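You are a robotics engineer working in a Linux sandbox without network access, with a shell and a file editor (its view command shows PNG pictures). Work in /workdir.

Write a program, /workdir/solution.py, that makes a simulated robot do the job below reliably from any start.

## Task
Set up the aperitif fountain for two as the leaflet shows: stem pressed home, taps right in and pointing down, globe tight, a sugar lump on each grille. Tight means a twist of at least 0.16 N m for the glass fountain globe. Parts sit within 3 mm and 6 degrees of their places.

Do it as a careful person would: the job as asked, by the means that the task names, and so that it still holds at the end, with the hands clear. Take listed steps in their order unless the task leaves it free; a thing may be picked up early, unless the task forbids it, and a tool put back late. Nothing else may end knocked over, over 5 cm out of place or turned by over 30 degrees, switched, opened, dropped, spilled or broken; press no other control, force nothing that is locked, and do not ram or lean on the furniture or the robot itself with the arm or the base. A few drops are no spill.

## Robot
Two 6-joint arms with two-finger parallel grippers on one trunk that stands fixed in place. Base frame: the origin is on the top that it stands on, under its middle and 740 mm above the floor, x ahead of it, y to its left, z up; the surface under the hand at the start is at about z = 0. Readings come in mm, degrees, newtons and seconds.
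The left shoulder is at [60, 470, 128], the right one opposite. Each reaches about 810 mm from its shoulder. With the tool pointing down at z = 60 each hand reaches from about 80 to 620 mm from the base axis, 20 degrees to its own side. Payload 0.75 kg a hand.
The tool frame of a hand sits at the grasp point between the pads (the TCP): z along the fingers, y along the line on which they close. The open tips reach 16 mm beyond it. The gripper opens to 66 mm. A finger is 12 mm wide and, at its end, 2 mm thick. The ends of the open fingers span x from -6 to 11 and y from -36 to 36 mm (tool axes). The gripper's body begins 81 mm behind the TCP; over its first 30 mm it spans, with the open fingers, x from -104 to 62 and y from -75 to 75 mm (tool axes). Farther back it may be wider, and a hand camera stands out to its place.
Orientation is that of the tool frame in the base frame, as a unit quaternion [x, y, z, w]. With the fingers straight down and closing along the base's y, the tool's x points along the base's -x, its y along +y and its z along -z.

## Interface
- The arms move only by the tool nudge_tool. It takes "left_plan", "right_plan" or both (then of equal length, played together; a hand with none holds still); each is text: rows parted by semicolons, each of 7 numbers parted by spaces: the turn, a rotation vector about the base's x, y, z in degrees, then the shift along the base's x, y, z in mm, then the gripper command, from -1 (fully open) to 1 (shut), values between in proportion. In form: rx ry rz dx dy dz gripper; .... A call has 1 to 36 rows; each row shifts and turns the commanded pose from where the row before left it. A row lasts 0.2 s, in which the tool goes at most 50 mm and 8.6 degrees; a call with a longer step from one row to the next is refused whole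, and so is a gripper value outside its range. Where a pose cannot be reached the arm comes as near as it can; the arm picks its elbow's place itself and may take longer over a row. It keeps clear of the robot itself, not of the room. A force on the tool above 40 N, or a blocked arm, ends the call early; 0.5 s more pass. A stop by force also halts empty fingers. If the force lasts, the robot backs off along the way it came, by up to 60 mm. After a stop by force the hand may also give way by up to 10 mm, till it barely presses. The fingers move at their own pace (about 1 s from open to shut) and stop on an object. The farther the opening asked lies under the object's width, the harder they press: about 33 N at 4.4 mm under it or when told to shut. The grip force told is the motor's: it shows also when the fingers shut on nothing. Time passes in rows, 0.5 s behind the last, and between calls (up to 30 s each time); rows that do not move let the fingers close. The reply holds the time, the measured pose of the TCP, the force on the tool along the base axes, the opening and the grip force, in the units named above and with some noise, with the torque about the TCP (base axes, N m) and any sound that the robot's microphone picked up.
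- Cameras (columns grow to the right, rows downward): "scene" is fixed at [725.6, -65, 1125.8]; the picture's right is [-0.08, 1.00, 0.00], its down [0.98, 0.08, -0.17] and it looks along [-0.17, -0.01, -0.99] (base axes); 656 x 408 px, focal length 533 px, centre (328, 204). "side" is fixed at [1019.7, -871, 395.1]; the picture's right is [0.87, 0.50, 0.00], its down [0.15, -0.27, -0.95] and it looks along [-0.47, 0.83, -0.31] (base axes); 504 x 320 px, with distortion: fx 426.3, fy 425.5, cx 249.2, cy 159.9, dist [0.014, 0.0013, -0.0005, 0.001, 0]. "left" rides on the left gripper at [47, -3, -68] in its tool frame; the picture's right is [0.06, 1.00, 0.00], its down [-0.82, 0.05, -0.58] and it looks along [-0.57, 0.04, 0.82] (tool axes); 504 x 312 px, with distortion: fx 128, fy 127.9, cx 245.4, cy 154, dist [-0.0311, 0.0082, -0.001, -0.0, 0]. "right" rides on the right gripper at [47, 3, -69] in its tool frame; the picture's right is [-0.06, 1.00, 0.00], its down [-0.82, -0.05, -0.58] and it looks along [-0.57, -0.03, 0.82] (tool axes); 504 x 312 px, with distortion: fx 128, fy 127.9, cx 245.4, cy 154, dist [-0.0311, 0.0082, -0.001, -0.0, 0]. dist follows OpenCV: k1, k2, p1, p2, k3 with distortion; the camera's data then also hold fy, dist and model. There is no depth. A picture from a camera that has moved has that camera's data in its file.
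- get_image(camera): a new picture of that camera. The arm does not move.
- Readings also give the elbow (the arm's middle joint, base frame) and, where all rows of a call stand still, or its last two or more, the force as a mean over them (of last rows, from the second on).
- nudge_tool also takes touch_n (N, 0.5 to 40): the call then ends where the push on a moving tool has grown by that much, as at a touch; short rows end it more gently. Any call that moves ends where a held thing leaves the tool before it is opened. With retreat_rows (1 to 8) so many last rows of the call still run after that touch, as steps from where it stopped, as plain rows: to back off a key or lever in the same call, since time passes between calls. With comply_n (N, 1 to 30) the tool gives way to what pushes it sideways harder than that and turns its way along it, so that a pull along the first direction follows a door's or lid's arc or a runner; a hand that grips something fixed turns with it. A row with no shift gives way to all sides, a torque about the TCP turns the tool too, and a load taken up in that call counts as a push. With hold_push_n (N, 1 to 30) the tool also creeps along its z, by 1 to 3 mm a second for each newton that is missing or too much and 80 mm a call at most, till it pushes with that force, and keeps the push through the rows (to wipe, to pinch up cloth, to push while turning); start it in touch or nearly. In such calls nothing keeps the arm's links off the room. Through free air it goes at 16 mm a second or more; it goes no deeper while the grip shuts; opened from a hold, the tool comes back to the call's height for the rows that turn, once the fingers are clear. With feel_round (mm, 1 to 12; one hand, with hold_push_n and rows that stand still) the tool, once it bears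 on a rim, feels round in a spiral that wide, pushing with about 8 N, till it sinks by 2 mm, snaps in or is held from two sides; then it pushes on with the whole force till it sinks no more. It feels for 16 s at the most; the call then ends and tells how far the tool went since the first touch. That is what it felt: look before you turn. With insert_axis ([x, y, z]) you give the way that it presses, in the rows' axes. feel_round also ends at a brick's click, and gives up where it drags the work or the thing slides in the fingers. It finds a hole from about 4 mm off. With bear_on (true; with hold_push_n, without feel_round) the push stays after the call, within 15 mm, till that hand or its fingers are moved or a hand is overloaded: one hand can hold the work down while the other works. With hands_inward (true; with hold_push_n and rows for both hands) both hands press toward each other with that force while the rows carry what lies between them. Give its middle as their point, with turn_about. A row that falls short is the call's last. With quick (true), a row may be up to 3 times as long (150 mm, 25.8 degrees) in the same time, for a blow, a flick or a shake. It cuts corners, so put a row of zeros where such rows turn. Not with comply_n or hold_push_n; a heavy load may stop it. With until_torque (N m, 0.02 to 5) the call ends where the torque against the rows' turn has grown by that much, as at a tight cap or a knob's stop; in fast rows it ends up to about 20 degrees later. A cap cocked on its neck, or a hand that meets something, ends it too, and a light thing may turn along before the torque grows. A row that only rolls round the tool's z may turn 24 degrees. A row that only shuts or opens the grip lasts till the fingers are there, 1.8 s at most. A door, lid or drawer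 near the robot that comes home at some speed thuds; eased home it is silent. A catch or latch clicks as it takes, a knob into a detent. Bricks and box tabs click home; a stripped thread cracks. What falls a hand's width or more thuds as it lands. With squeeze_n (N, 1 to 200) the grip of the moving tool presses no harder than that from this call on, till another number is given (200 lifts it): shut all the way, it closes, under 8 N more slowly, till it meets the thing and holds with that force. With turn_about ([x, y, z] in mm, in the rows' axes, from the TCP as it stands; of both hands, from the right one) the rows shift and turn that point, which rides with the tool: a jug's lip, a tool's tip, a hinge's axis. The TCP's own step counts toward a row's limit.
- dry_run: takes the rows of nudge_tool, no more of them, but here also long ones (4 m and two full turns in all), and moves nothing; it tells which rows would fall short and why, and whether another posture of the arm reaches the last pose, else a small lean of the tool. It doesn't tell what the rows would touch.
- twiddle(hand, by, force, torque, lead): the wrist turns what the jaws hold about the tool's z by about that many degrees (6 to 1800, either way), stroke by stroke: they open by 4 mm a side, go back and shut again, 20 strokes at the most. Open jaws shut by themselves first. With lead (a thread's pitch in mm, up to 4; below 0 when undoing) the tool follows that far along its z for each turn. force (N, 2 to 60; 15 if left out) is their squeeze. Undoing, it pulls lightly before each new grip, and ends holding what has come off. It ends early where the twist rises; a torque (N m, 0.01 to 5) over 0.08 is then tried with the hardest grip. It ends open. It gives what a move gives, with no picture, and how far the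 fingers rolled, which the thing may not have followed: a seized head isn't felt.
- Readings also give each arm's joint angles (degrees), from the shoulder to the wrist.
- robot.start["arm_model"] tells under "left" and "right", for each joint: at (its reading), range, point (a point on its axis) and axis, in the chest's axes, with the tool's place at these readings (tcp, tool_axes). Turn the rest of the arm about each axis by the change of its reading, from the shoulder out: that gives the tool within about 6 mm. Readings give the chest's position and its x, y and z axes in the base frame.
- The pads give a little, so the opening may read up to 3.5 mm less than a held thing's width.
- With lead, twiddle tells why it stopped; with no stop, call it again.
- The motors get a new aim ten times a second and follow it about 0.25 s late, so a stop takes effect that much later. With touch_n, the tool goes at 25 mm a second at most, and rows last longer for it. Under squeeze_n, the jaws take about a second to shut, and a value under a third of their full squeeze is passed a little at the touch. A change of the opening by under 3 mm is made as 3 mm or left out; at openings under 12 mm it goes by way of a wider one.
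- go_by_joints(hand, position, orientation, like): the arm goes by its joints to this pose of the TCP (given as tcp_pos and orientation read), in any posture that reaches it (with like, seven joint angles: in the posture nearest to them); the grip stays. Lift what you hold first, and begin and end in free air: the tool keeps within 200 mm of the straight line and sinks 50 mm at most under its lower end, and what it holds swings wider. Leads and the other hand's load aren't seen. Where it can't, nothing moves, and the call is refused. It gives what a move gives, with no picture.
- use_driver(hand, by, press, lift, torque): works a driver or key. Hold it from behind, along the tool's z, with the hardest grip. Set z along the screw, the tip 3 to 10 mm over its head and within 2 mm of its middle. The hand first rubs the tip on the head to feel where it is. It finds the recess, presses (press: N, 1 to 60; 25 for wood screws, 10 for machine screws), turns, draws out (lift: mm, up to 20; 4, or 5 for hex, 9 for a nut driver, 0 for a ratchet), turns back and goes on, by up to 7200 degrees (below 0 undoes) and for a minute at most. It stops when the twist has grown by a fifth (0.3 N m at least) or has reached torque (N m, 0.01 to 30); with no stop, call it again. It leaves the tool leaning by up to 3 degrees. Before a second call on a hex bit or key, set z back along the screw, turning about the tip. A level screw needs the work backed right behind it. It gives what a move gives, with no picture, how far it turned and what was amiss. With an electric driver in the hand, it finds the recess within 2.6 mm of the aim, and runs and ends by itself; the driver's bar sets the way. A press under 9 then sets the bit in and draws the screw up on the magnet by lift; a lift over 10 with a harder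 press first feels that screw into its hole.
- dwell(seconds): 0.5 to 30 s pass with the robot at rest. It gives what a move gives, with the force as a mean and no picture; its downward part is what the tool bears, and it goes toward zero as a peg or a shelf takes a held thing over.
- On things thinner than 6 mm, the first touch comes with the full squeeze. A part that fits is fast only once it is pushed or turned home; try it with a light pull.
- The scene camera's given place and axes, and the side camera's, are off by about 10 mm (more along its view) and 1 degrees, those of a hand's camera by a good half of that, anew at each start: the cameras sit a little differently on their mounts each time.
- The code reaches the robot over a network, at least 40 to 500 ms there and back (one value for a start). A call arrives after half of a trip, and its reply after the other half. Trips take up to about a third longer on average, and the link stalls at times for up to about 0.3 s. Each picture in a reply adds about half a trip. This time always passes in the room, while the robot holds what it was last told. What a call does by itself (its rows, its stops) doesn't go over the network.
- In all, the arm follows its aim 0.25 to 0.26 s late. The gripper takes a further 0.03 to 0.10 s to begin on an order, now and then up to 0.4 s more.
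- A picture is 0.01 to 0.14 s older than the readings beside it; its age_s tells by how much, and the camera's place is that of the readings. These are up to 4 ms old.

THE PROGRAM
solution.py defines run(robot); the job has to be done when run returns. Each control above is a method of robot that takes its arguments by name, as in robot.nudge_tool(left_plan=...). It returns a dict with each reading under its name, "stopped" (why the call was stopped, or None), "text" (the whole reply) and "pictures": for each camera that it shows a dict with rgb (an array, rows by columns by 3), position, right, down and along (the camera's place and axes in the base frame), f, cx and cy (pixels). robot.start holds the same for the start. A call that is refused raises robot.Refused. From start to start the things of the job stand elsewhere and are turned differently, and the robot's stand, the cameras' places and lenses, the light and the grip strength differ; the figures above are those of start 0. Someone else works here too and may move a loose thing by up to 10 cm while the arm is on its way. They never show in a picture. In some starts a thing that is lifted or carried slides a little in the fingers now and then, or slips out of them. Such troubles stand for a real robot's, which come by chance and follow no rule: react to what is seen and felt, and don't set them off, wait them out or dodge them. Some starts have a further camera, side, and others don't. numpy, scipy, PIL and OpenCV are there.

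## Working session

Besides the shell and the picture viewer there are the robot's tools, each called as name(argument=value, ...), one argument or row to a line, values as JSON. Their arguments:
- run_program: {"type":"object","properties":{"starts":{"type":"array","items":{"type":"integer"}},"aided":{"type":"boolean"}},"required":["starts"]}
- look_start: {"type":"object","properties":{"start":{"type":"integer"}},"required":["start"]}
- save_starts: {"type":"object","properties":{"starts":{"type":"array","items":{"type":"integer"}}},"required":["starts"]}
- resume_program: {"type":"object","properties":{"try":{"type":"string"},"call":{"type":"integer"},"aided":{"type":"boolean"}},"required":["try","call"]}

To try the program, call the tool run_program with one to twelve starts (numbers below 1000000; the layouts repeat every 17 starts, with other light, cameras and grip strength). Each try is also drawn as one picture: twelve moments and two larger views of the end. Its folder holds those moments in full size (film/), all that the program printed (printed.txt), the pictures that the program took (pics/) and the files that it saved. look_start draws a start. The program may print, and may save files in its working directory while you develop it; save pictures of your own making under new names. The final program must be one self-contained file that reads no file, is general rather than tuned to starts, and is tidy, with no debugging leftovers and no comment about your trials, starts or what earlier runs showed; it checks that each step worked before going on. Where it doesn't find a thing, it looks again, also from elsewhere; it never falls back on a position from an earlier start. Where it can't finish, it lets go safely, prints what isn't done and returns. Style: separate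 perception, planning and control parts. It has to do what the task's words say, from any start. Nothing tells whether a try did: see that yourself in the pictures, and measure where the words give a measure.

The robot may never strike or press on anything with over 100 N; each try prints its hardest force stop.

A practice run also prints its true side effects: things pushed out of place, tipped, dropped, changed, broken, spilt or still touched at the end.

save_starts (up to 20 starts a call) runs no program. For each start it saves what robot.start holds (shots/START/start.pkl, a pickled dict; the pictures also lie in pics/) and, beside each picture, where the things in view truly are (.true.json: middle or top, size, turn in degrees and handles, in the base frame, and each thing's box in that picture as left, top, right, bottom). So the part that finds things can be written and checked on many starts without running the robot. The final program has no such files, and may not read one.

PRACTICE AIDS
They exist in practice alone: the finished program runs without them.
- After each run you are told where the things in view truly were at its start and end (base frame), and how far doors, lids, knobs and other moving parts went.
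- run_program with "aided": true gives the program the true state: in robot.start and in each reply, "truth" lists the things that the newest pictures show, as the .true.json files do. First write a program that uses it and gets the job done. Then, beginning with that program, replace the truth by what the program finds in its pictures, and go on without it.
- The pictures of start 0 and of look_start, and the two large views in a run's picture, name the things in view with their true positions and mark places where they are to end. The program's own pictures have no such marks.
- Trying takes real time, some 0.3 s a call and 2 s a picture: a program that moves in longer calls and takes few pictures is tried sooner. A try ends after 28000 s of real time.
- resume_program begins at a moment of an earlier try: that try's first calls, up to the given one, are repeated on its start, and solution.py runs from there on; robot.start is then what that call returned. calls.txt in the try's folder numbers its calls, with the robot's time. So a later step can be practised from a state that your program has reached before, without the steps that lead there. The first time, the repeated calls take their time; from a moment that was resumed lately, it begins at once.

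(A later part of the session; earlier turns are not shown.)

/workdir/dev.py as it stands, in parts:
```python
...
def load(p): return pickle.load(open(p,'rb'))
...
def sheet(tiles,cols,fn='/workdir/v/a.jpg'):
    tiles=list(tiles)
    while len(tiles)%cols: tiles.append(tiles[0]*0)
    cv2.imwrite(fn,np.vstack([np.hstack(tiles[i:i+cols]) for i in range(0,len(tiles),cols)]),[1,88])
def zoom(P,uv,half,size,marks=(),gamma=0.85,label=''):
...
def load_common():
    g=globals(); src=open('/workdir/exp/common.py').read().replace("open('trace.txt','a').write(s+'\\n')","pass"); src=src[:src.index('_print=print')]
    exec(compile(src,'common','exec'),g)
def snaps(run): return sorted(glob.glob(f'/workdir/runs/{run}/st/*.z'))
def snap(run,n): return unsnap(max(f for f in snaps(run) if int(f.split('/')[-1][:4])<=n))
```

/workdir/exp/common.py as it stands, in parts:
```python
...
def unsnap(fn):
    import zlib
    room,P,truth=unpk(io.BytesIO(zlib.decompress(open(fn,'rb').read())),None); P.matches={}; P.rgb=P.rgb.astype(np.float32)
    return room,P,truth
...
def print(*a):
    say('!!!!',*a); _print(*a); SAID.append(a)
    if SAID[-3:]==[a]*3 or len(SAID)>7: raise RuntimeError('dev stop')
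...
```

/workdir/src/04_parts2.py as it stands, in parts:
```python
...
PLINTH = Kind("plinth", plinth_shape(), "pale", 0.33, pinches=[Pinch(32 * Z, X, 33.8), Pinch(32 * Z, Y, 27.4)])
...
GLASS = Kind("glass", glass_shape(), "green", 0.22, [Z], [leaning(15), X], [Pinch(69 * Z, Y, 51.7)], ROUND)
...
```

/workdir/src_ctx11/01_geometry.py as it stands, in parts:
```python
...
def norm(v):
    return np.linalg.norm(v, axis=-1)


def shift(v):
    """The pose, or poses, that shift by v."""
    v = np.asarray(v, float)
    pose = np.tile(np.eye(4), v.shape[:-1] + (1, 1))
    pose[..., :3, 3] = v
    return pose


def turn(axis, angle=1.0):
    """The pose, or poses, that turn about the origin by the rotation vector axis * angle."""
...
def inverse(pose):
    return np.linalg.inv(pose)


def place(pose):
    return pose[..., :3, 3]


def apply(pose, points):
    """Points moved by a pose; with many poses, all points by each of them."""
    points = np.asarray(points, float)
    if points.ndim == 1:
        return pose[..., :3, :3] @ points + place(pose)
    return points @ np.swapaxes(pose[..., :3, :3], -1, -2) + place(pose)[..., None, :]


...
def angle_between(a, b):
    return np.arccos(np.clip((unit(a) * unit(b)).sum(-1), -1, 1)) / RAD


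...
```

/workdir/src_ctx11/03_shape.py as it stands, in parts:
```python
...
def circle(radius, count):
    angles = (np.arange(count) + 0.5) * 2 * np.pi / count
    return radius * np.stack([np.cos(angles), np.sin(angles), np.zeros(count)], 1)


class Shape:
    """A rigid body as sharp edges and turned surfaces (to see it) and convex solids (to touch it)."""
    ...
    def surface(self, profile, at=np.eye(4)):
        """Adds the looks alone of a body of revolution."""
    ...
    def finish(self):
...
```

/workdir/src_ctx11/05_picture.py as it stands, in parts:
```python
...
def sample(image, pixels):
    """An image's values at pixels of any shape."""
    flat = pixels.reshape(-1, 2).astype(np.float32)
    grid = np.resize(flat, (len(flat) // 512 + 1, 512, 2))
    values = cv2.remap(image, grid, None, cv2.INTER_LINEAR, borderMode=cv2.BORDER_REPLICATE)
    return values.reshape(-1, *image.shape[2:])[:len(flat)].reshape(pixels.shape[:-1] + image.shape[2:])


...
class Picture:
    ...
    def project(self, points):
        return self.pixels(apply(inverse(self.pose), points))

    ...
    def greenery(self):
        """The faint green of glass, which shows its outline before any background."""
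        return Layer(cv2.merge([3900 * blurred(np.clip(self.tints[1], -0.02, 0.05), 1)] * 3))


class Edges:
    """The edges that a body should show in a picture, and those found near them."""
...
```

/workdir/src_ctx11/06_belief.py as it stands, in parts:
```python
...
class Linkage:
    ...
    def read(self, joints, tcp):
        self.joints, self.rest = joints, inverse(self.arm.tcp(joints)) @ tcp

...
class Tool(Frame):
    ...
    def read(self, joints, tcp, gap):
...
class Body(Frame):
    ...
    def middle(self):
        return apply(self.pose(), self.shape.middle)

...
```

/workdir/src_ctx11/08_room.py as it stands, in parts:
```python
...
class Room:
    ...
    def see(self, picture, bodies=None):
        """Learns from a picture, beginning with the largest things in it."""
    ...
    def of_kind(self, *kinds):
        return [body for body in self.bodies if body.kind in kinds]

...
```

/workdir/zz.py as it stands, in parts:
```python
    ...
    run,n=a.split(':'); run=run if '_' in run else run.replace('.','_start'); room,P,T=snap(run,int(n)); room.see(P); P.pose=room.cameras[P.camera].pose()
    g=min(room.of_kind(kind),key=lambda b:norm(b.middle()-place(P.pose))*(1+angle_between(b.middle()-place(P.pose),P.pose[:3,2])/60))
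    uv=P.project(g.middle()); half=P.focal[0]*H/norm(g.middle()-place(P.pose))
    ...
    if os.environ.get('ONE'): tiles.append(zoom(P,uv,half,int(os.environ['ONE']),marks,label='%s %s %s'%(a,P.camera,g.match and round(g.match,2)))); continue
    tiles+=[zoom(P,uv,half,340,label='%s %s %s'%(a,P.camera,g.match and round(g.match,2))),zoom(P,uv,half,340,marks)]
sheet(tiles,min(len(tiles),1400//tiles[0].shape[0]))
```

```bash
cd /workdir; export OMP_NUM_THREADS=1; python3 zz.py glass 62 030.0:126 030.0:132 030.0:133 030.0:158; cat src/05_picture.py | sed -n 1,260p
```

```text
# ======================================================================================
# Perception
# ======================================================================================

SIDES = ("left", "right")
OTHER = dict(zip(SIDES, SIDES[::-1]))


def read_tcp(reply, side):
    pose = shift(reply[side + "_tcp_pos"])
    pose[:3, :3] = Rotation.from_quat(reply[side + "_orientation"]).as_matrix()
    return pose


def camera_pose(data):
    return frame(data["position"], data["along"], data["right"])


def sample(image, pixels):
    """An image's values at pixels of any shape."""
    flat = pixels.reshape(-1, 2).astype(np.float32)
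    grid = np.resize(flat, (len(flat) // 512 + 1, 512, 2))
    values = cv2.remap(image, grid, None, cv2.INTER_LINEAR, borderMode=cv2.BORDER_REPLICATE)
    return values.reshape(-1, *image.shape[2:])[:len(flat)].reshape(pixels.shape[:-1] + image.shape[2:])


def blurred(image, size):
    return cv2.GaussianBlur(image.astype(np.float32), (0, 0), size)


def ramp(values, zero, one):
    return np.clip((values - zero) / (one - zero), 0, 1)


def disc(radius):
    return cv2.getStructuringElement(cv2.MORPH_ELLIPSE, (2 * int(radius) + 1,) * 2)


class Layer:
    """An image of three channels in which edges are sought."""

    ORIENTATIONS = 8

    def __init__(self, image):
        self.image, self._responses = image, {}

    def edges_across(self, pixels, normals, shades, reach, count=4):
        """The strongest edges across each pixel: their offsets along its normal, and their strengths.

        Where shade is 1 only edges count that get darker along the normal, where -1 brighter.
        """
        steps = np.arange(-reach - 1, reach + 1.01, 0.5)
        sideways = np.stack([-normals[:, 1], normals[:, 0]], 1)
        line = pixels[:, None] + steps[:, None] * normals[:, None]
        before, middle, after = (sample(self.image, line + s * sideways[:, None]) for s in (-1, 0, 1))
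        profile = (before + middle + after) / 3
        change = profile[:, 2:] - profile[:, :-2]
        slope = np.where(change.sum(2) * shades[:, None] > 0, 0, norm(change))
        askew = norm(after - before)[:, 1:-1] / 2
        left, peak, right = slope[:, :-2], slope[:, 1:-1], slope[:, 2:]
        strength = np.where((peak >= left) & (peak > right), peak - 1.2 * askew[:, 1:-1], 0)
        offsets = steps[2:-2] + 0.25 * (right - left) / np.maximum(2 * peak - left - right, 1e-3)
        best = np.argsort(-strength, 1)[:, :count]
        return np.take_along_axis(offsets, best, 1), np.maximum(np.take_along_axis(strength, best, 1), 0)

    def response(self, spread):
        """For each orientation and pixel, how sure it is that such an edge lies within spread of it."""
        if spread not in self._responses:
            if spread == 0:
                dx, dy = (cv2.Sobel(self.image, cv2.CV_32F, *order, scale=0.125) for order in ((1, 0), (0, 1)))
                xx, xy, yy = (cv2.transform(product, np.ones((1, 3))) for product in (dx * dx, 2 * dx * dy, dy * dy))
                spokes = turn(Z, np.arange(self.ORIENTATIONS) * 180 / self.ORIENTATIONS)[:, :2, 0].astype(np.float32)
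                slopes = np.sqrt(np.abs([xx * c * c + xy * c * s + yy * s * s for c, s in spokes]))
                clear = np.maximum(slopes - 1.5 * np.roll(slopes, self.ORIENTATIONS // 2, 0) - 1.5, 0)
                maps = clear / (clear + 6)
            else:
                maps = np.stack([blurred(cv2.dilate(m, disc(spread)), 0.6 * spread) for m in self.response(0)])
            maps[:, [0, -1]] = maps[:, :, [0, -1]] = maps.mean()
            self._responses[spread] = maps
        return self._responses[spread]

    def respond(self, pixels, normals, spread):
        """The response at pixels to edges with those normals."""
        bins = np.round(heading(normals) / 180 * self.ORIENTATIONS).astype(int) % self.ORIENTATIONS
        u, v = (np.clip(pixels[..., i] + 0.5, 0, self.image.shape[1 - i] - 1).astype(int) for i in (0, 1))
        return self.response(spread)[bins, v, u]


class Picture:
    """One picture with its lens and its colours."""

    def __init__(self, camera, data):
        self.camera = camera
        self.rgb = np.asarray(data["rgb"], np.float32)
        self.size = np.array(self.rgb.shape[1::-1])
        self.focal = np.array([data["f"], data.get("fy", data["f"])])
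        self.centre = np.array([data["cx"], data["cy"]]) - 0.5
        self.lens = np.asarray(data.get("dist", np.zeros(5)), float)
        self.pose = camera_pose(data)
        self.matches = {}   # for each thing that was sought in it, the share of its edges that were found

    def shows(self, body):
        return self.matches.get(body, 0) > body.kind.least_match

    def pixels(self, points):
        """Where points given in the camera's axes appear; far outside for those behind it."""
        depth = np.maximum(points[..., 2], 1e-3)
        x, y = np.clip(points[..., 0] / depth, -4, 4), np.clip(points[..., 1] / depth, -4, 4)
        k1, k2, p1, p2, _ = self.lens
        r2 = x * x + y * y
        bent = 1 + r2 * (k1 + k2 * r2)
        u = x * bent + 2 * p1 * x * y + p2 * (r2 + 2 * x * x)
        v = y * bent + 2 * p2 * x * y + p1 * (r2 + 2 * y * y)
        return np.stack([u, v], -1) * self.focal + self.centre

    def project(self, points):
        return self.pixels(apply(inverse(self.pose), points))

    def rays(self, pixels):
        """The directions, in outer axes, in which pixels look."""
        pixels = np.asarray(pixels, float)
        flat = (pixels - self.centre) / self.focal
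        ones = np.ones(flat.shape[:-1] + (1,))
        for _ in range(6):
            flat = flat + 0.9 * (pixels - self.pixels(np.concatenate([flat, ones], -1))) / self.focal
        return unit(np.concatenate([flat, ones], -1)) @ self.pose[:3, :3].T

    def on_plane(self, pixels, z):
        rays = self.rays(pixels)
        return place(self.pose) + rays * ((z - self.pose[2, 3]) / np.minimum(rays[..., 2:], -1e-3))

    def inside(self, pixels, margin=3):
        return np.all((pixels > margin) & (pixels < self.size - 1 - margin), -1)

    def tints(self):
        """Each pixel as a mix of the wood and the board near it: warmth (wood 1, board -1), greenness, brightness."""
        rgb = blurred(self.rgb, 0.7) + 1
        small = rgb[::4, ::4]
        redness = (small[..., 0] - small[..., 2]) / small.sum(2)
        grounds = []
        for chosen, usual in ((redness > 0.13, (170, 125, 83)), (redness < -0.09, (72, 102, 126))):
            colour = np.median(np.vstack([small[chosen & (small.max(2) > 70)], [usual] * 15]), 0)
            alike = (angle_between(small, colour) < 4.5) & (np.abs(np.log(norm(small) / norm(colour))) < 0.6)
            weights = cv2.erode(alike.astype(np.uint8), disc(1))[..., None]
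            local = (blurred(small * weights, 6) + 0.02 * colour) / (blurred(weights, 6)[..., None] + 0.02)
            grounds.append(cv2.resize(local.astype(np.float32), self.size))
        wood, blue = grounds
        normal = unit(np.cross(blue, wood))
        warm, cold, green = ((rgb * axis).sum(2) for axis in (np.cross(normal, blue), np.cross(wood, normal), normal))
        total = np.maximum(warm + cold, 1)
        maps = (warm - cold) / total, green / np.maximum(rgb.sum(2), 220), total / norm(np.cross(blue, wood))
        return [m.astype(np.float32) for m in maps]

    def standout(self):
        """How surely each pixel shows something other than table or board, from 0 to 1."""
        warmth, green, _ = self.tints
        return blurred(np.maximum(ramp(np.abs(warmth), 0.8, 0.4), ramp(green, 0.006, 0.018)), 1)

    def hues(self):
        """How surely each pixel has each of the colours of the things, from 0 to 1."""
        warmth, green, brightness = self.tints
        pale = cv2.morphologyEx(ramp(np.abs(warmth), 0.8, 0.5) * ramp(brightness, 0.5, 0.7), cv2.MORPH_OPEN, np.ones((3, 3)))
        brass, tinted = ramp(green, 0.015, 0.03), ramp(green, 0.003, 0.008)
        dark = ramp(brightness, 0.8, 0.6) * ramp(np.abs(warmth), 0.9, 0.7)
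        return {"blue": ramp(warmth, -0.3, -0.7), "pale": pale * ramp(green, 0.014, 0.006),
                "brass": np.maximum(brass, 0.6 * np.maximum(pale, tinted)), "green": np.maximum(tinted, 0.7 * pale),
                "dark": np.maximum(dark, 0.8 * brass)}

    def covered(self, things, margin):
        """Which pixels some shapes at their poses cover."""
        mask = np.zeros(self.rgb.shape[:2], np.uint8)
        for shape, pose in things:
            for corners in shape.corners:
                points = apply(inverse(self.pose) @ pose, corners)
                if points[:, 2].min() > 5:
                    cv2.fillConvexPoly(mask, cv2.convexHull(self.pixels(points).round().astype(np.int32)), 1)
        return cv2.dilate(mask, disc(margin)) > 0

    def colours(self):
        return Layer(blurred(self.rgb, 0.6))

    def greenery(self):
        """The faint green of glass, which shows its outline before any background."""
        return Layer(cv2.merge([3900 * blurred(np.clip(self.tints[1], -0.02, 0.05), 1)] * 3))


class Edges:
    """The edges that a body should show in a picture, and those found near them."""

    FAINT = 6.0     # the contrast of an edge that is half trusted

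    def __init__(self, picture, shape, pose, blockers=(), spacing=2.0):
        eye = place(picture.pose)
        self.picture = picture
        self.layer, self.noise = (picture.greenery, 0.75) if shape.glassy else (picture.colours, 0.45)
        local, tangents, outward = shape.outline(apply(inverse(pose), eye))
        points, tangents, outward = apply(pose, local), tangents @ pose[:3, :3].T, outward @ pose[:3, :3].T
        tangents *= np.where((np.cross(points - eye, tangents) * outward).sum(1) < 0, -1, 1)[:, None]
        pixels = picture.project(points)
        runs = (picture.project(points + 0.1 * tangents) - pixels) / 0.1
        lengths = norm(runs) * shape.step
        keep = picture.inside(pixels) & (np.cumsum(np.minimum(lengths / spacing, 1)) % 1 < lengths / spacing)
        if shape.glassy:    # its tint tells only before the table
            keep &= angle_between(points - eye, -Z) < 76
        for other, at in blockers:
            middle = apply(at, other.middle) - eye
            rays = points - eye
            nearest = rays * np.clip(rays @ middle / (rays * rays).sum(1), 0, 1)[:, None]
            test = keep & (norm(nearest - middle) < other.radius)
            keep[test] = ~other.hides(apply(inverse(at), eye), apply(inverse(at), points[test]), slack=0.1)
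        self.local, self.pixels, self.contours = local[keep], pixels[keep], outward[keep].any(1)
        self.normals = unit(runs[keep] @ [[0, 1], [-1, 0]])
        self.shades = shape.shade * self.contours
        self.count = keep.sum()

    def search(self, reach):
        self.offsets, self.strengths = self.layer.edges_across(self.pixels, self.normals, self.shades, reach)
        return self

    def across(self, points):
        return ((self.picture.project(points) - self.pixels) * self.normals).sum(-1)

    def rows(self, pose):
        """How far each edge moves across itself, in pixels, with the body's motion."""
        points = apply(pose, self.local)
        probes = self.across(points + 0.05 * np.eye(4, 3)[:, None])
        pull = (probes[:3] - probes[3]).T / 0.05
        return np.hstack([pull, np.cross(points, pull)])

    def measure(self, pose, width):
        """Residuals in pixels, their weights, and their change with the body's motion."""
        misses = self.offsets - self.across(apply(pose, self.local))[:, None]
        trust = self.strengths ** 2 / (self.strengths ** 2 + self.FAINT ** 2)
        merit = trust * np.sqrt(self.strengths) * np.exp(-0.5 * (misses / width) ** 2)
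        rows, best = np.arange(self.count), merit.argmax(1)
        residuals = misses[rows, best]
        weights = trust[rows, best] / (1 + (residuals / width) ** 2) ** 2 * np.where(self.contours, 1, 0.6)
        return residuals, weights, self.rows(pose)

    def information(self, pose, width, most=40, swelling=0.3):
        """What the edges tell about the body's motion, as information matrix and pull.

        Edges next to each other share their errors, so no more than some of them count; and the
        whole contour may look swollen or shrunk by blur.
        """
        residuals, weights, rows = self.measure(pose, width)
        weights = weights * min(1, most / max(weights.sum(), 1e-6)) / self.noise ** 2
        rows = np.column_stack([rows, self.contours])
        information, pull = rows.T @ (rows * weights[:, None]), rows.T @ (weights * residuals)
        share = information[:-1, -1] / (information[-1, -1] + swelling ** -2)
        return information[:-1, :-1] - np.outer(share, information[-1, :-1]), pull[:-1] - share * pull[-1]

    def match(self, pose):
        """The share of the edges that are found where the pose puts them."""
        return self.measure(pose, 1.2)[1].sum() / np.where(self.contours, 1, 0.6).sum()
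```

View /workdir/v/a.jpg

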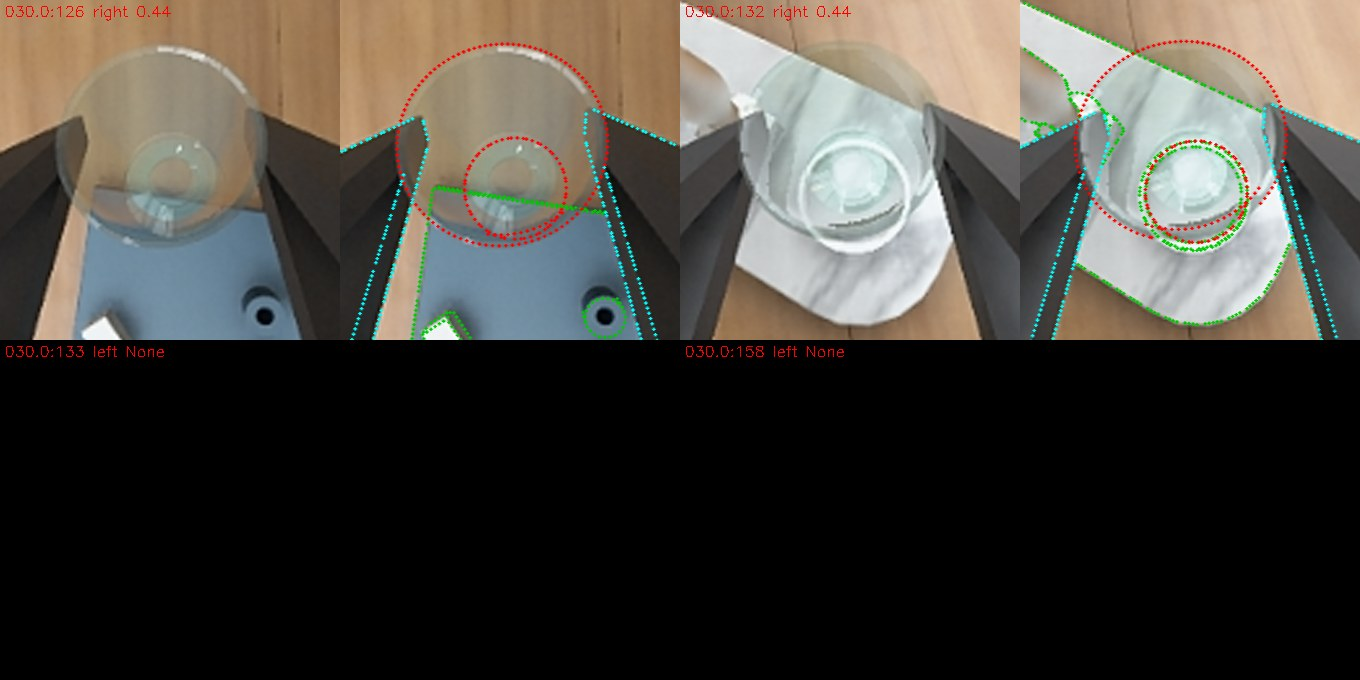

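```bash
cd /workdir; export OMP_NUM_THREADS=1; sed -i "s/    g=min(room.of_kind(kind),key=/    g=next((x for x in room.of_kind(kind) if x.parent in room.tools.values()),None) or min(room.of_kind(kind),key=/" zz.py
sed -i "s/^    tiles+=\[zoom(P,uv,half,340,label/    if os.environ.get('GREEN'):\n        Q=copy.copy(P); Q.rgb=np.clip(P.greenery.image*1.6+50,0,255); tiles+=[zoom(P,uv,half,340,label='%s %s %s'%(a,P.camera,g.match and round(g.match,2))),zoom(Q,uv,half,340,marks[:0]+[m for m in marks if m[1][2]==255 and m[1][0]==0])]; continue\n&/" zz.py; GREEN=1 python3 zz.py glass 58 030.0:126 030.0:132 030.0:133 030.0:158 030.0:120 030.0:121
```

```text
(no output)
```

View /workdir/v/a.jpg

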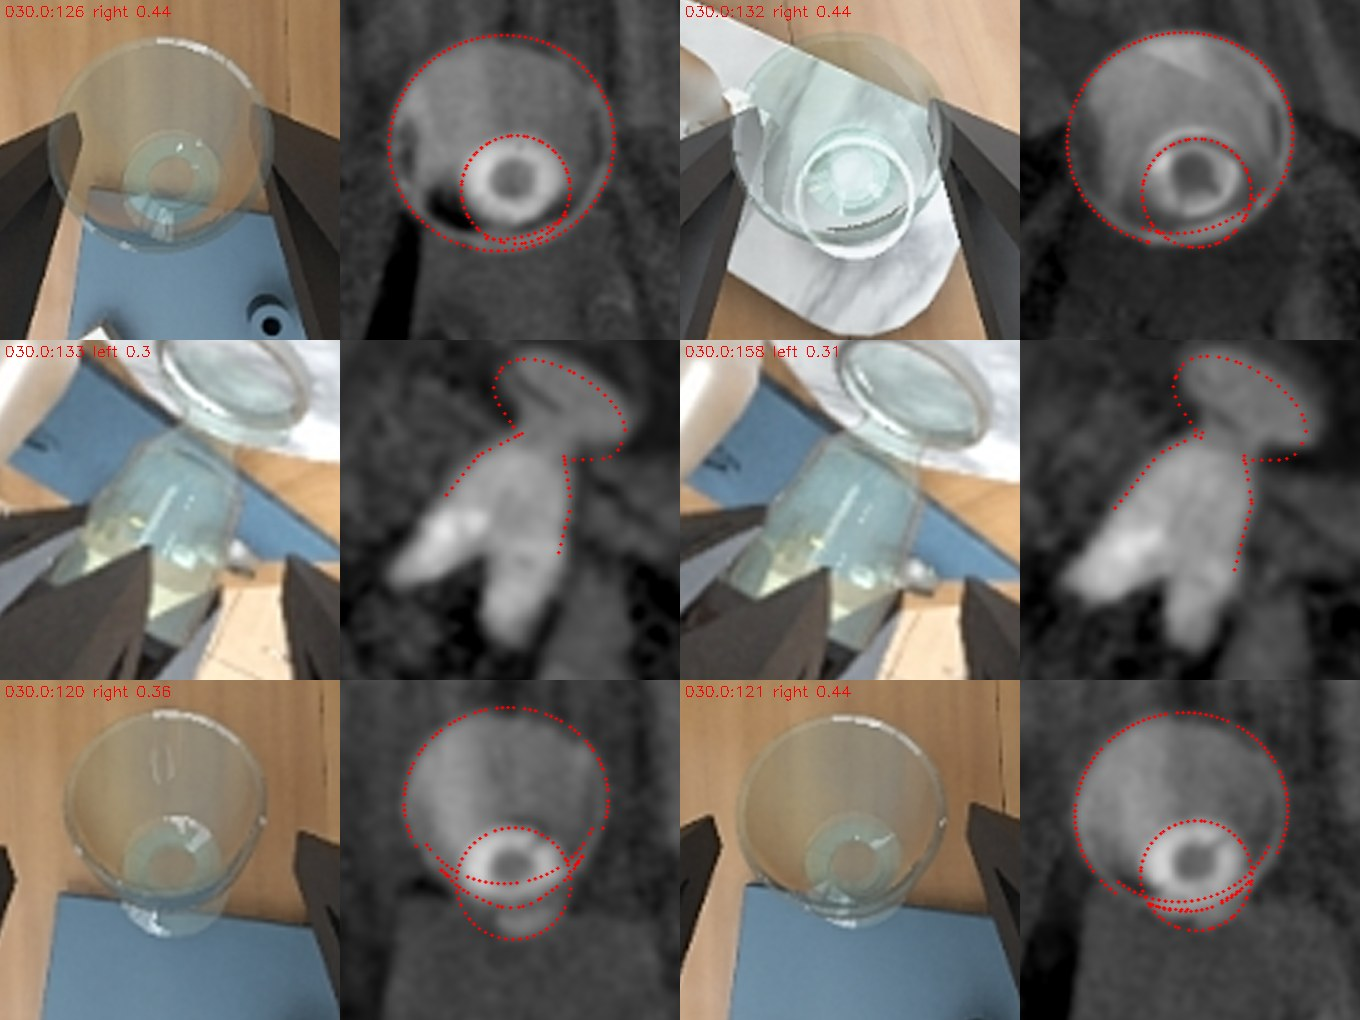

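```bash
cd /workdir; sed -n 1,161p src/03_shape.py
```

```text
SPOKES = unit([p for p in itertools.product((-1, 0, 1), repeat=3) if any(p)])     # directions all round


def along(a, b, step):
    """Points spread evenly between a and b, without the ends."""
    count = sample_count(norm(np.subtract(b, a)), step)
    return np.add(a, np.outer((np.arange(count) + 0.5) / count, np.subtract(b, a)))


def sample_count(length, step):
    return max(1, int(round(length / step)))


def rectangle(length, width):
    return np.array([[1, 1], [-1, 1], [-1, -1], [1, -1]]) * [length / 2, width / 2]


def circle(radius, count):
    angles = (np.arange(count) + 0.5) * 2 * np.pi / count
    return radius * np.stack([np.cos(angles), np.sin(angles), np.zeros(count)], 1)


class Shape:
    """A rigid body as sharp edges and turned surfaces (to see it) and convex solids (to touch it)."""

    FACETS = 12

    def __init__(self, step, shade=0, glassy=False, bevels=SPOKES):
        self.step = step
        self.bevels = bevels                # normals of further planes that touch the solids, for an exacter clearance
        self.shade = shade                  # -1: darker than what lies behind it, 1: brighter
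        self.glassy = glassy                # seen by its green tint alone
        self.rims = np.zeros((0, 4, 3))     # point, tangent and the normals of both faces
        self.limbs = np.zeros((0, 3, 3))    # centre, axis and (radius, normal outward, normal along)
        self.planes = np.zeros((0, self.FACETS + 2, 4))
        self.opaque = np.zeros(0, bool)
        self.corners = []

    def edge(self, a, b, normal_a, normal_b, at=np.eye(4)):
        rows = [[p, unit(np.subtract(b, a)), unit(normal_a), unit(normal_b)] for p in along(a, b, self.step)]
        return self._add_rims(np.array(rows), at)

    def solid(self, corners, at=np.eye(4), opaque=True):
        """Adds the convex hull of some corners."""
        corners = apply(at, corners)
        planes = ConvexHull(corners).equations
        planes = planes[np.unique(planes.round(3), axis=0, return_index=True)[1]]
        width = max(len(planes), self.planes.shape[1])
        self.planes = np.concatenate([self.planes[:, np.arange(width) % self.planes.shape[1]],
                                      planes[None, np.arange(width) % len(planes)]])
        self.opaque = np.append(self.opaque, opaque)
        self.corners.append(corners)
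        return self

    def prism(self, outline, low, high, at=np.eye(4)):
        """Adds an upright prism over a convex outline that runs anticlockwise."""
        ring = np.column_stack([outline, np.zeros(len(outline))])
        following = np.roll(ring, -1, 0)
        walls = unit(np.cross(following - ring, Z))
        for a, b, wall, before in zip(ring, following, walls, np.roll(walls, 1, 0)):
            self.edge(a + low * Z, b + low * Z, wall, -Z, at).edge(a + high * Z, b + high * Z, wall, Z, at)
            if angle_between(wall, before) > 40:
                self.edge(a + low * Z, a + high * Z, wall, before, at)
        return self.solid(np.vstack([ring + low * Z, ring + high * Z]), at)

    def box(self, length, width, low, high, at=np.eye(4)):
        return self.prism(rectangle(length, width), low, high, at)

    def mouth(self, outline, at):
        """Adds the rim of a hole in a face; at is the hole's middle with z out of the face."""
        ring = np.column_stack([np.asarray(outline)[:, :2], np.zeros(len(outline))])
        for a, b in zip(ring, np.roll(ring, -1, 0)):
            self.edge(a, b, Z, Z, at)
        return self

    def turned(self, profile, at=np.eye(4), opaque=True):
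        """Adds a body of revolution about z; the profile of (radius, z) runs up its outside."""
        for a, b in zip(profile, profile[1:]):
            if b[1] > a[1]:
                self.solid(np.vstack([circle(r, self.FACETS) + Z * z for r, z in (a, b)]), at, opaque)
        return self if self.glassy else self.surface(profile, at)

    def tube(self, inner, outer, low, high):
        """Adds a round wall about z."""
        spokes = circle(1, self.FACETS) * 1.02
        for pair in zip(spokes, np.roll(spokes, 1, 0)):
            self.solid([spoke * r + Z * z for spoke in pair for r in (inner, outer) for z in (low, high)], opaque=False)
        return self.surface([(outer, low), (outer, high), (inner, high)])

    def surface(self, profile, at=np.eye(4)):
        """Adds the looks alone of a body of revolution."""
        runs = np.diff(profile, axis=0)
        normals = unit(np.stack([runs[:, 1], -runs[:, 0]], 1))
        for (radius, z), a, b in zip(profile[1:], normals, normals[1:]):
            out = circle(1, max(10, sample_count(2 * np.pi * radius, self.step)))
            faces = [out * n[0] + Z * n[1] for n in (a, b)]
            self._add_rims(np.stack([out * radius + Z * z, np.cross(Z, out), *faces], 1), at)
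        for a, b, normal in zip(profile, profile[1:], normals):
            if normal[0] > 0.01:
                rows = [[apply(at, Z * z), at[:3, 2], [radius, *normal]] for radius, z in along(a, b, self.step)]
                self.limbs = np.concatenate([self.limbs, rows])
        return self

    def _add_rims(self, rows, at):
        rows = rows @ at[:3, :3].T
        rows[:, 0] += place(at)
        self.rims = np.concatenate([self.rims, rows])
        return self

    def finish(self):
        corners = np.vstack(self.corners)
        self.middle = (corners.min(0) + corners.max(0)) / 2
        self.radius = norm(corners - self.middle).max()
        self.hull = corners[ConvexHull(corners).vertices]
        bevels = [np.column_stack([self.bevels, -(solid @ self.bevels.T).max(0)]) for solid in self.corners]
        self.bounds = np.concatenate([self.planes, bevels], 1).swapaxes(0, 1).astype(np.float32)
        return self

    def clearance(self, points):
        """How far points in the shape's own axes lie outside it; never too much."""
        flat = np.vstack([points.reshape(-1, 3).T, np.ones(points.size // 3)]).astype(np.float32)
        heights = self.bounds[0] @ flat
        for planes in self.bounds[1:]:
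            np.maximum(heights, planes @ flat, heights)
        return heights.min(0).reshape(points.shape[:-1])

    def hides(self, eye, points, slack=0.35):
        """Which points, in the shape's own axes, it hides from the eye."""
        planes = self.planes[self.opaque]
        if not len(planes) or not len(points):
            return np.zeros(len(points), bool)
        start = planes[..., :3] @ eye + planes[..., 3] + slack
        rate = ((points - eye) @ planes[..., :3].reshape(-1, 3).T).reshape(-1, *start.shape)
        crossing = -start / np.where(np.abs(rate) < 1e-9, 1e-9, rate)
        enter = np.where(rate <= -1e-9, crossing, 0).max(2)
        leave = np.where(rate > -1e-9, crossing, 1).min(2)
        return (enter < leave).any(1)

    def outline(self, eye):
        """The edges seen from an eye in the shape's own axes: points, tangents, outward directions.

        The outward direction is zero for an edge that is not on a contour; blunt and glassy edges show only there.
        """
        point, tangent, face_a, face_b = np.moveaxis(self.rims, 1, 0)
        view = unit(eye - point)
        facing = np.stack([(face_a * view).sum(1), (face_b * view).sum(1)])
        outward = np.where(facing.min(0)[:, None] < 0.05, face_a + face_b, 0)
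        blunt = (1e-6 < norm(face_a - face_b)) & (norm(face_a - face_b) < 0.55)
        shown = np.where(blunt | self.glassy, facing[0] * facing[1] < 0, facing.max(0) > 0.05)
        rows = [np.stack([point, tangent, outward], 1)[shown]]
        centre, axis, (radius, across, lengthwise) = self.limbs[:, 0], self.limbs[:, 1], self.limbs[:, 2].T[..., None]
        height = ((eye - centre) * axis).sum(1, keepdims=True)
        radial = eye - centre - axis * height
        cosine = (radius - lengthwise * height / across) / np.maximum(norm(radial), 1e-6)[:, None]
        sine = np.sqrt(np.maximum(1 - cosine ** 2, 0))
        for side in (1, -1):
            out = unit(radial) * cosine + np.cross(axis, unit(radial)) * side * sine
            limb = [centre + out * radius, axis * across - out * lengthwise, out * across + axis * lengthwise]
            rows.append(np.stack(limb, 1)[np.abs(cosine[:, 0]) < 0.97])
        rows = np.concatenate(rows)
        return np.moveaxis(rows[~self.hides(eye, rows[:, 0])], 1, 0)
```

```bash
cd /workdir; export OMP_NUM_THREADS=1; cat > gl1.py <<'E'
exec(open('/workdir/dev.py').read()); load_common()
import re
data=[]
for run in sorted(glob.glob('runs/030_start*')):
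    lines=[l for l in open(run+'/trace.txt') if l.startswith('  look') and 'glass:0.' in l and 'scene' not in l]
    for l in lines:
        n=int(l.split()[1])
        if n>330: break
        room,P,T=snap(run[5:],n); P.pose=room.cameras[P.camera].pose()
        for g in room.of_kind(GLASS):
            v=place(P.pose)-apply(g.pose(),15*Z)
            if g.known and g.inspected and norm(v)<200 and angle_between(v,g.pose()[:3,2])<40 and g.parent not in room.tools.values() and g.pose()[2,2]>0.999:
                room.see(P); P.pose=room.cameras[P.camera].pose()
                if (g.match or 0)>0.33: data.append((run,n,P,g.pose(),float(angle_between(v,g.pose()[:3,2])),norm(v)))
print(len(data))
rs=np.arange(5,14,0.5); zs=np.arange(4,30,1.5); tot=[]
for run,n,P,pose,ang,d in data:
    im=P.greenery.image[...,0]; c=circle(1,36)
    S=np.array([[np.mean(sample(im,P.project(apply(pose,c*(r+0.8)+Z*z)))-sample(im,P.project(apply(pose,c*(r-0.8)+Z*z)))) for z in zs] for r in rs])
    i,j=np.unravel_index(S.argmax(),S.shape); tot.append(S); print(run[-1],n,'ang %.0f d %.0f r %.1f z %.1f s %.1f'%(ang,d,rs[i],zs[j],S.max()))
S=np.mean(tot,0); i,j=np.unravel_index(S.argmax(),S.shape); print(rs[i],zs[j],S.max())
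E
python3 gl1.py
```

```text
14
1 267 ang 25 d 151 r 10.5 z 11.5 s 5.5
3 141 ang 19 d 174 r 6.5 z 29.5 s 14.3
3 223 ang 12 d 164 r 8.5 z 22.0 s 16.3
3 246 ang 37 d 154 r 10.0 z 29.5 s 9.9
3 249 ang 37 d 148 r 5.0 z 22.0 s 11.1
4 107 ang 20 d 156 r 5.0 z 29.5 s 10.5
4 146 ang 21 d 172 r 7.0 z 29.5 s 7.1
4 227 ang 37 d 144 r 5.0 z 19.0 s 4.5
6 128 ang 20 d 176 r 5.0 z 29.5 s 9.7
6 166 ang 24 d 167 r 6.0 z 20.5 s 3.6
6 285 ang 34 d 183 r 11.0 z 10.0 s 2.1
6 318 ang 37 d 200 r 6.0 z 23.5 s 4.0
9 123 ang 17 d 171 r 8.0 z 22.0 s 14.1
9 159 ang 26 d 161 r 7.0 z 25.0 s 4.5
7.0 25.0 6.398293
```

```bash
cd /workdir; export OMP_NUM_THREADS=1; cat > gl2.py <<'E'
exec(open('/workdir/dev.py').read()); load_common()
data=[]; tiles=[]
for run in sorted(glob.glob('runs/030_start*')):
    lines=[l for l in open(run+'/trace.txt') if l.startswith('  look') and 'glass:0.' in l and 'scene' not in l]; last=-9
    for l in lines:
        n=int(l.split()[1])
        if n>330 or n<last+3: continue
        room,P,T=snap(run[5:],n); P.pose=room.cameras[P.camera].pose()
        for g in room.of_kind(GLASS):
            v=place(P.pose)-apply(g.pose(),15*Z)
            if g.known and norm(v)<150 and angle_between(v,g.pose()[:3,2])<42:
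                room.see(P); P.pose=room.cameras[P.camera].pose()
                if (g.match or 0)>0.3:
                    last=n; pose=g.pose(); ang=float(angle_between(v,pose[:3,2]))
                    Q=copy.copy(P); Q.rgb=np.clip(P.greenery.image*1.6+50,0,255)
                    marks=[(Edges(P,g.shape,pose,spacing=3).pixels,(0,0,255)),(P.project(apply(pose,circle(8,14)+Z*21)),(0,255,0))]
                    tiles.append(zoom(Q,P.project(apply(pose,30*Z)),P.focal[0]*42/norm(v),200,marks,label='%s:%d %.0f %s'%(run[-1],n,ang,'H' if g.parent in room.tools.values() else '')))
print(len(tiles)); sheet(tiles[::max(1,len(tiles)//35)][:35],7)
E
python3 gl2.py
```

```text
64
```

View /workdir/v/a.jpg

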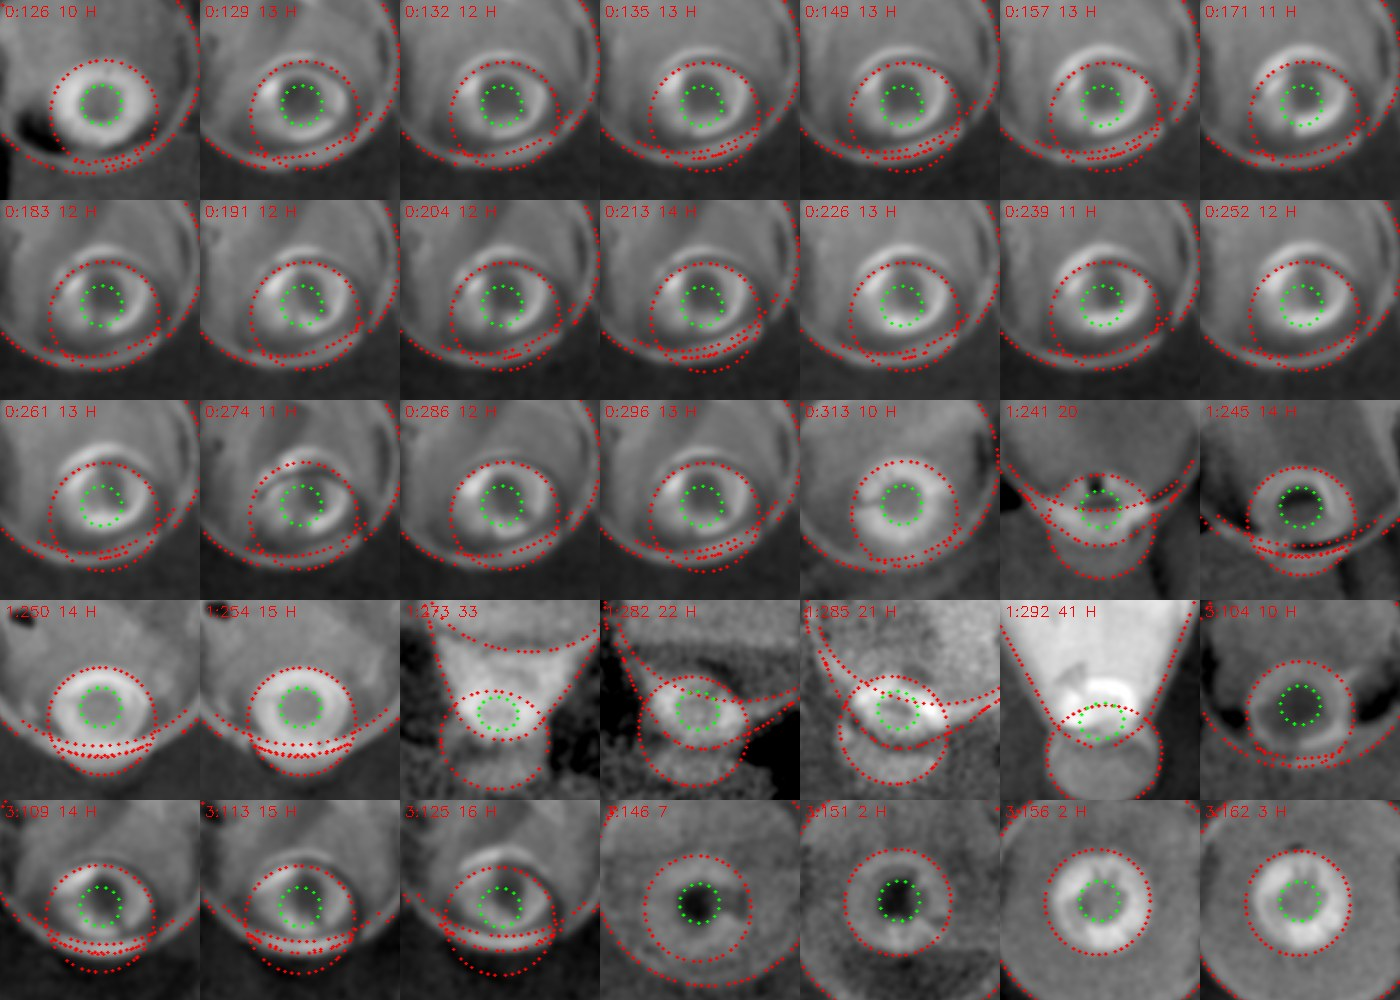

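```bash
cd /workdir; export OMP_NUM_THREADS=1; cat > gl3.py <<'E'
exec(open('/workdir/dev.py').read()); load_common()
tiles=[]
for a in sys.argv[1:]:
    run,n=a.split(':'); room,P,T=snap(run.replace('.','_start'),int(n)); room.see(P); P.pose=room.cameras[P.camera].pose()
    g=next(x for x in room.of_kind(GLASS) if x.parent in room.tools.values()); pose=g.pose(); c=apply(pose,15*Z); half=P.focal[0]*42/norm(c-place(P.pose))
    marks=[(Edges(P,g.shape,pose,spacing=3).pixels,(0,0,255))]
    Q=copy.copy(P); Q.rgb=np.clip(P.greenery.image*1.6+50,0,255); S=copy.copy(P); S.rgb=np.clip((P.rgb-175)*3.2,0,255); S.rgb[P.rgb.max(2)>250]=(255,0,255)
    tiles+=[zoom(x,P.project(c),half,230,m,gamma=1,label=a) for x,m in ((P,[]),(S,[]),(Q,marks))]
sheet(tiles,6)
E
python3 gl3.py 030.0:129 030.0:157 030.0:133 030.0:158 030.3:125 030.3:109 030.1:254 030.3:162
```

```text
(no output)
```

View /workdir/v/a.jpg

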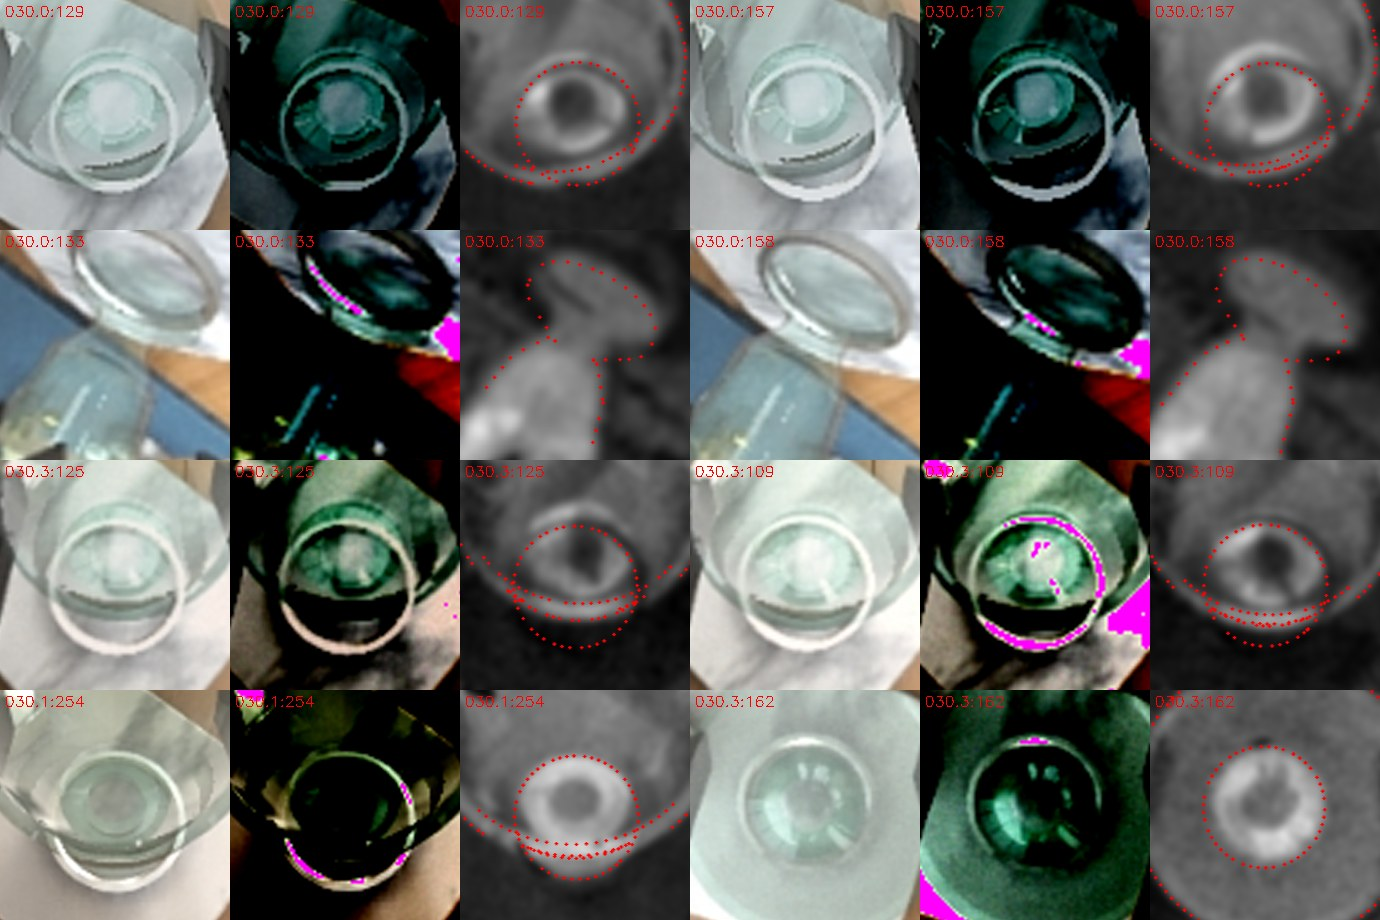

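```bash
cd /workdir; export OMP_NUM_THREADS=1; cat > gl4.py <<'E'
exec(open('/workdir/dev.py').read()); load_common()
def cen(T,w,p):
    c=[t for t in T if 'size' in t and not t['name'].startswith('board') and t['name'].endswith(w)]
    return min(c,key=lambda t:norm(t['centre']-p)) if c else None
if not os.path.exists('v/glass_eps.pkl'):
    eps=[]
    for run in sorted(glob.glob('runs/030_start*')+glob.glob('runs/02[89]_start*')):
        cur=None
        for f in snaps(run[5:]):
            n=int(f.split('/')[-1][:4])
            if n>480: break
            try: room,P,T=unsnap(f)
            except Exception as e: break
            g=next((x for x in room.of_kind(GLASS) if x.parent in room.tools.values()),None)
            if g is None: cur=None; continue
            if cur is None: cur=[]; eps.append(cur)
            cur.append(f)
    pickle.dump(eps,open('v/glass_eps.pkl','wb'))
eps=load('v/glass_eps.pkl')
base=glass_shape; O=Shape.outline
def variant(r,z,foot):
    s=base()
    if r: s.surface([(r+1,z+1.9),(r,z),(r+1,z-1.9)])
    s.finish(); GLASS.shape.__dict__.update(s.__dict__)
    def outline(self,eye):
        o=O(self,eye)
        return o[:,(o[0,:,2]>10)|(angle_between(eye,Z)>foot)] if self.glassy else o
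    Shape.outline=outline
for v in eval(sys.argv[1]):
    variant(*v); out=[]; allerr=[]; ms=[]
    for ep in eps:
        local=None; errs=[]; PT=None
        for f in ep[:14]:
            room,P,T=unsnap(f); g=next(x for x in room.of_kind(GLASS) if x.parent in room.tools.values()); pl=room.of_kind(PLINTH)[0]
            if local is not None: g.local=local
            room.see(P); local=g.local; PT=cen(T,'plinth',pl.middle()) or PT; t=cen(T,'glass',g.middle())
            if PT and t and norm(g.middle()-pl.middle())<130 and norm(t['centre']-g.middle())<20:
                F=shift(np.array(PT['centre'])*[1,1,0])@turn(Z,PT['yaw']); e=apply(inverse(pl.pose()),g.middle())-apply(inverse(F),np.array(t['centre']))
                errs.append([norm(e[:2]),abs(angle_between(g.pose()[:3,2],Z)-t['tilt'])]); ms.append(g.match or 0)
        if len(errs)>2: out.append('%.1f/%.0f'%tuple(np.mean(errs[2:],0))); allerr.append(np.mean(errs[2:],0))
    print(v,np.mean(allerr,0),'match %.2f %.2f'%(np.mean(ms),np.quantile(ms,0.1)),' '.join(out),flush=True)
E
time python3 gl4.py "[(0,0,0),(8,21,0),(8,21,25),(9,20,25),(8.5,23,25)]"
```

```text
(0, 0, 0) [23.04  1.28] match 0.41 0.30 4.4/4 4.3/5 0.7/0 139.0/0 140.6/0 4.3/3 1.1/0 1.0/0 0.9/0 0.5/1 0.9/0 0.6/1 1.0/0
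(8, 21, 0) [22.38  0.64] match 0.42 0.30 3.0/4 0.5/0 0.5/1 138.9/0 140.7/0 1.2/0 1.1/0 0.9/0 0.9/0 0.6/0 0.9/0 0.4/1 1.1/0
(8, 21, 25) [22.26  0.8 ] match 0.47 0.34 1.2/1 0.6/1 0.5/1 138.9/0 141.0/4 1.0/1 1.1/0 1.0/0 0.7/1 0.9/0 0.9/0 0.4/0 1.3/1
(9, 20, 25) [22.27  0.95] match 0.49 0.35 1.3/1 0.7/1 0.4/0 138.9/1 140.9/5 1.3/1 1.0/0 0.9/0 0.7/1 0.6/0 0.8/1 0.3/0 1.8/1
(8.5, 23, 25) [22.24  0.98] match 0.49 0.35 1.4/1 0.8/1 0.6/1 139.1/1 140.9/5 1.2/1 1.0/0 0.8/0 0.7/0 0.4/1 0.8/0 0.3/0 1.1/0
real	2m1.971s
user	1m54.775s
sys	0m6.779s
```

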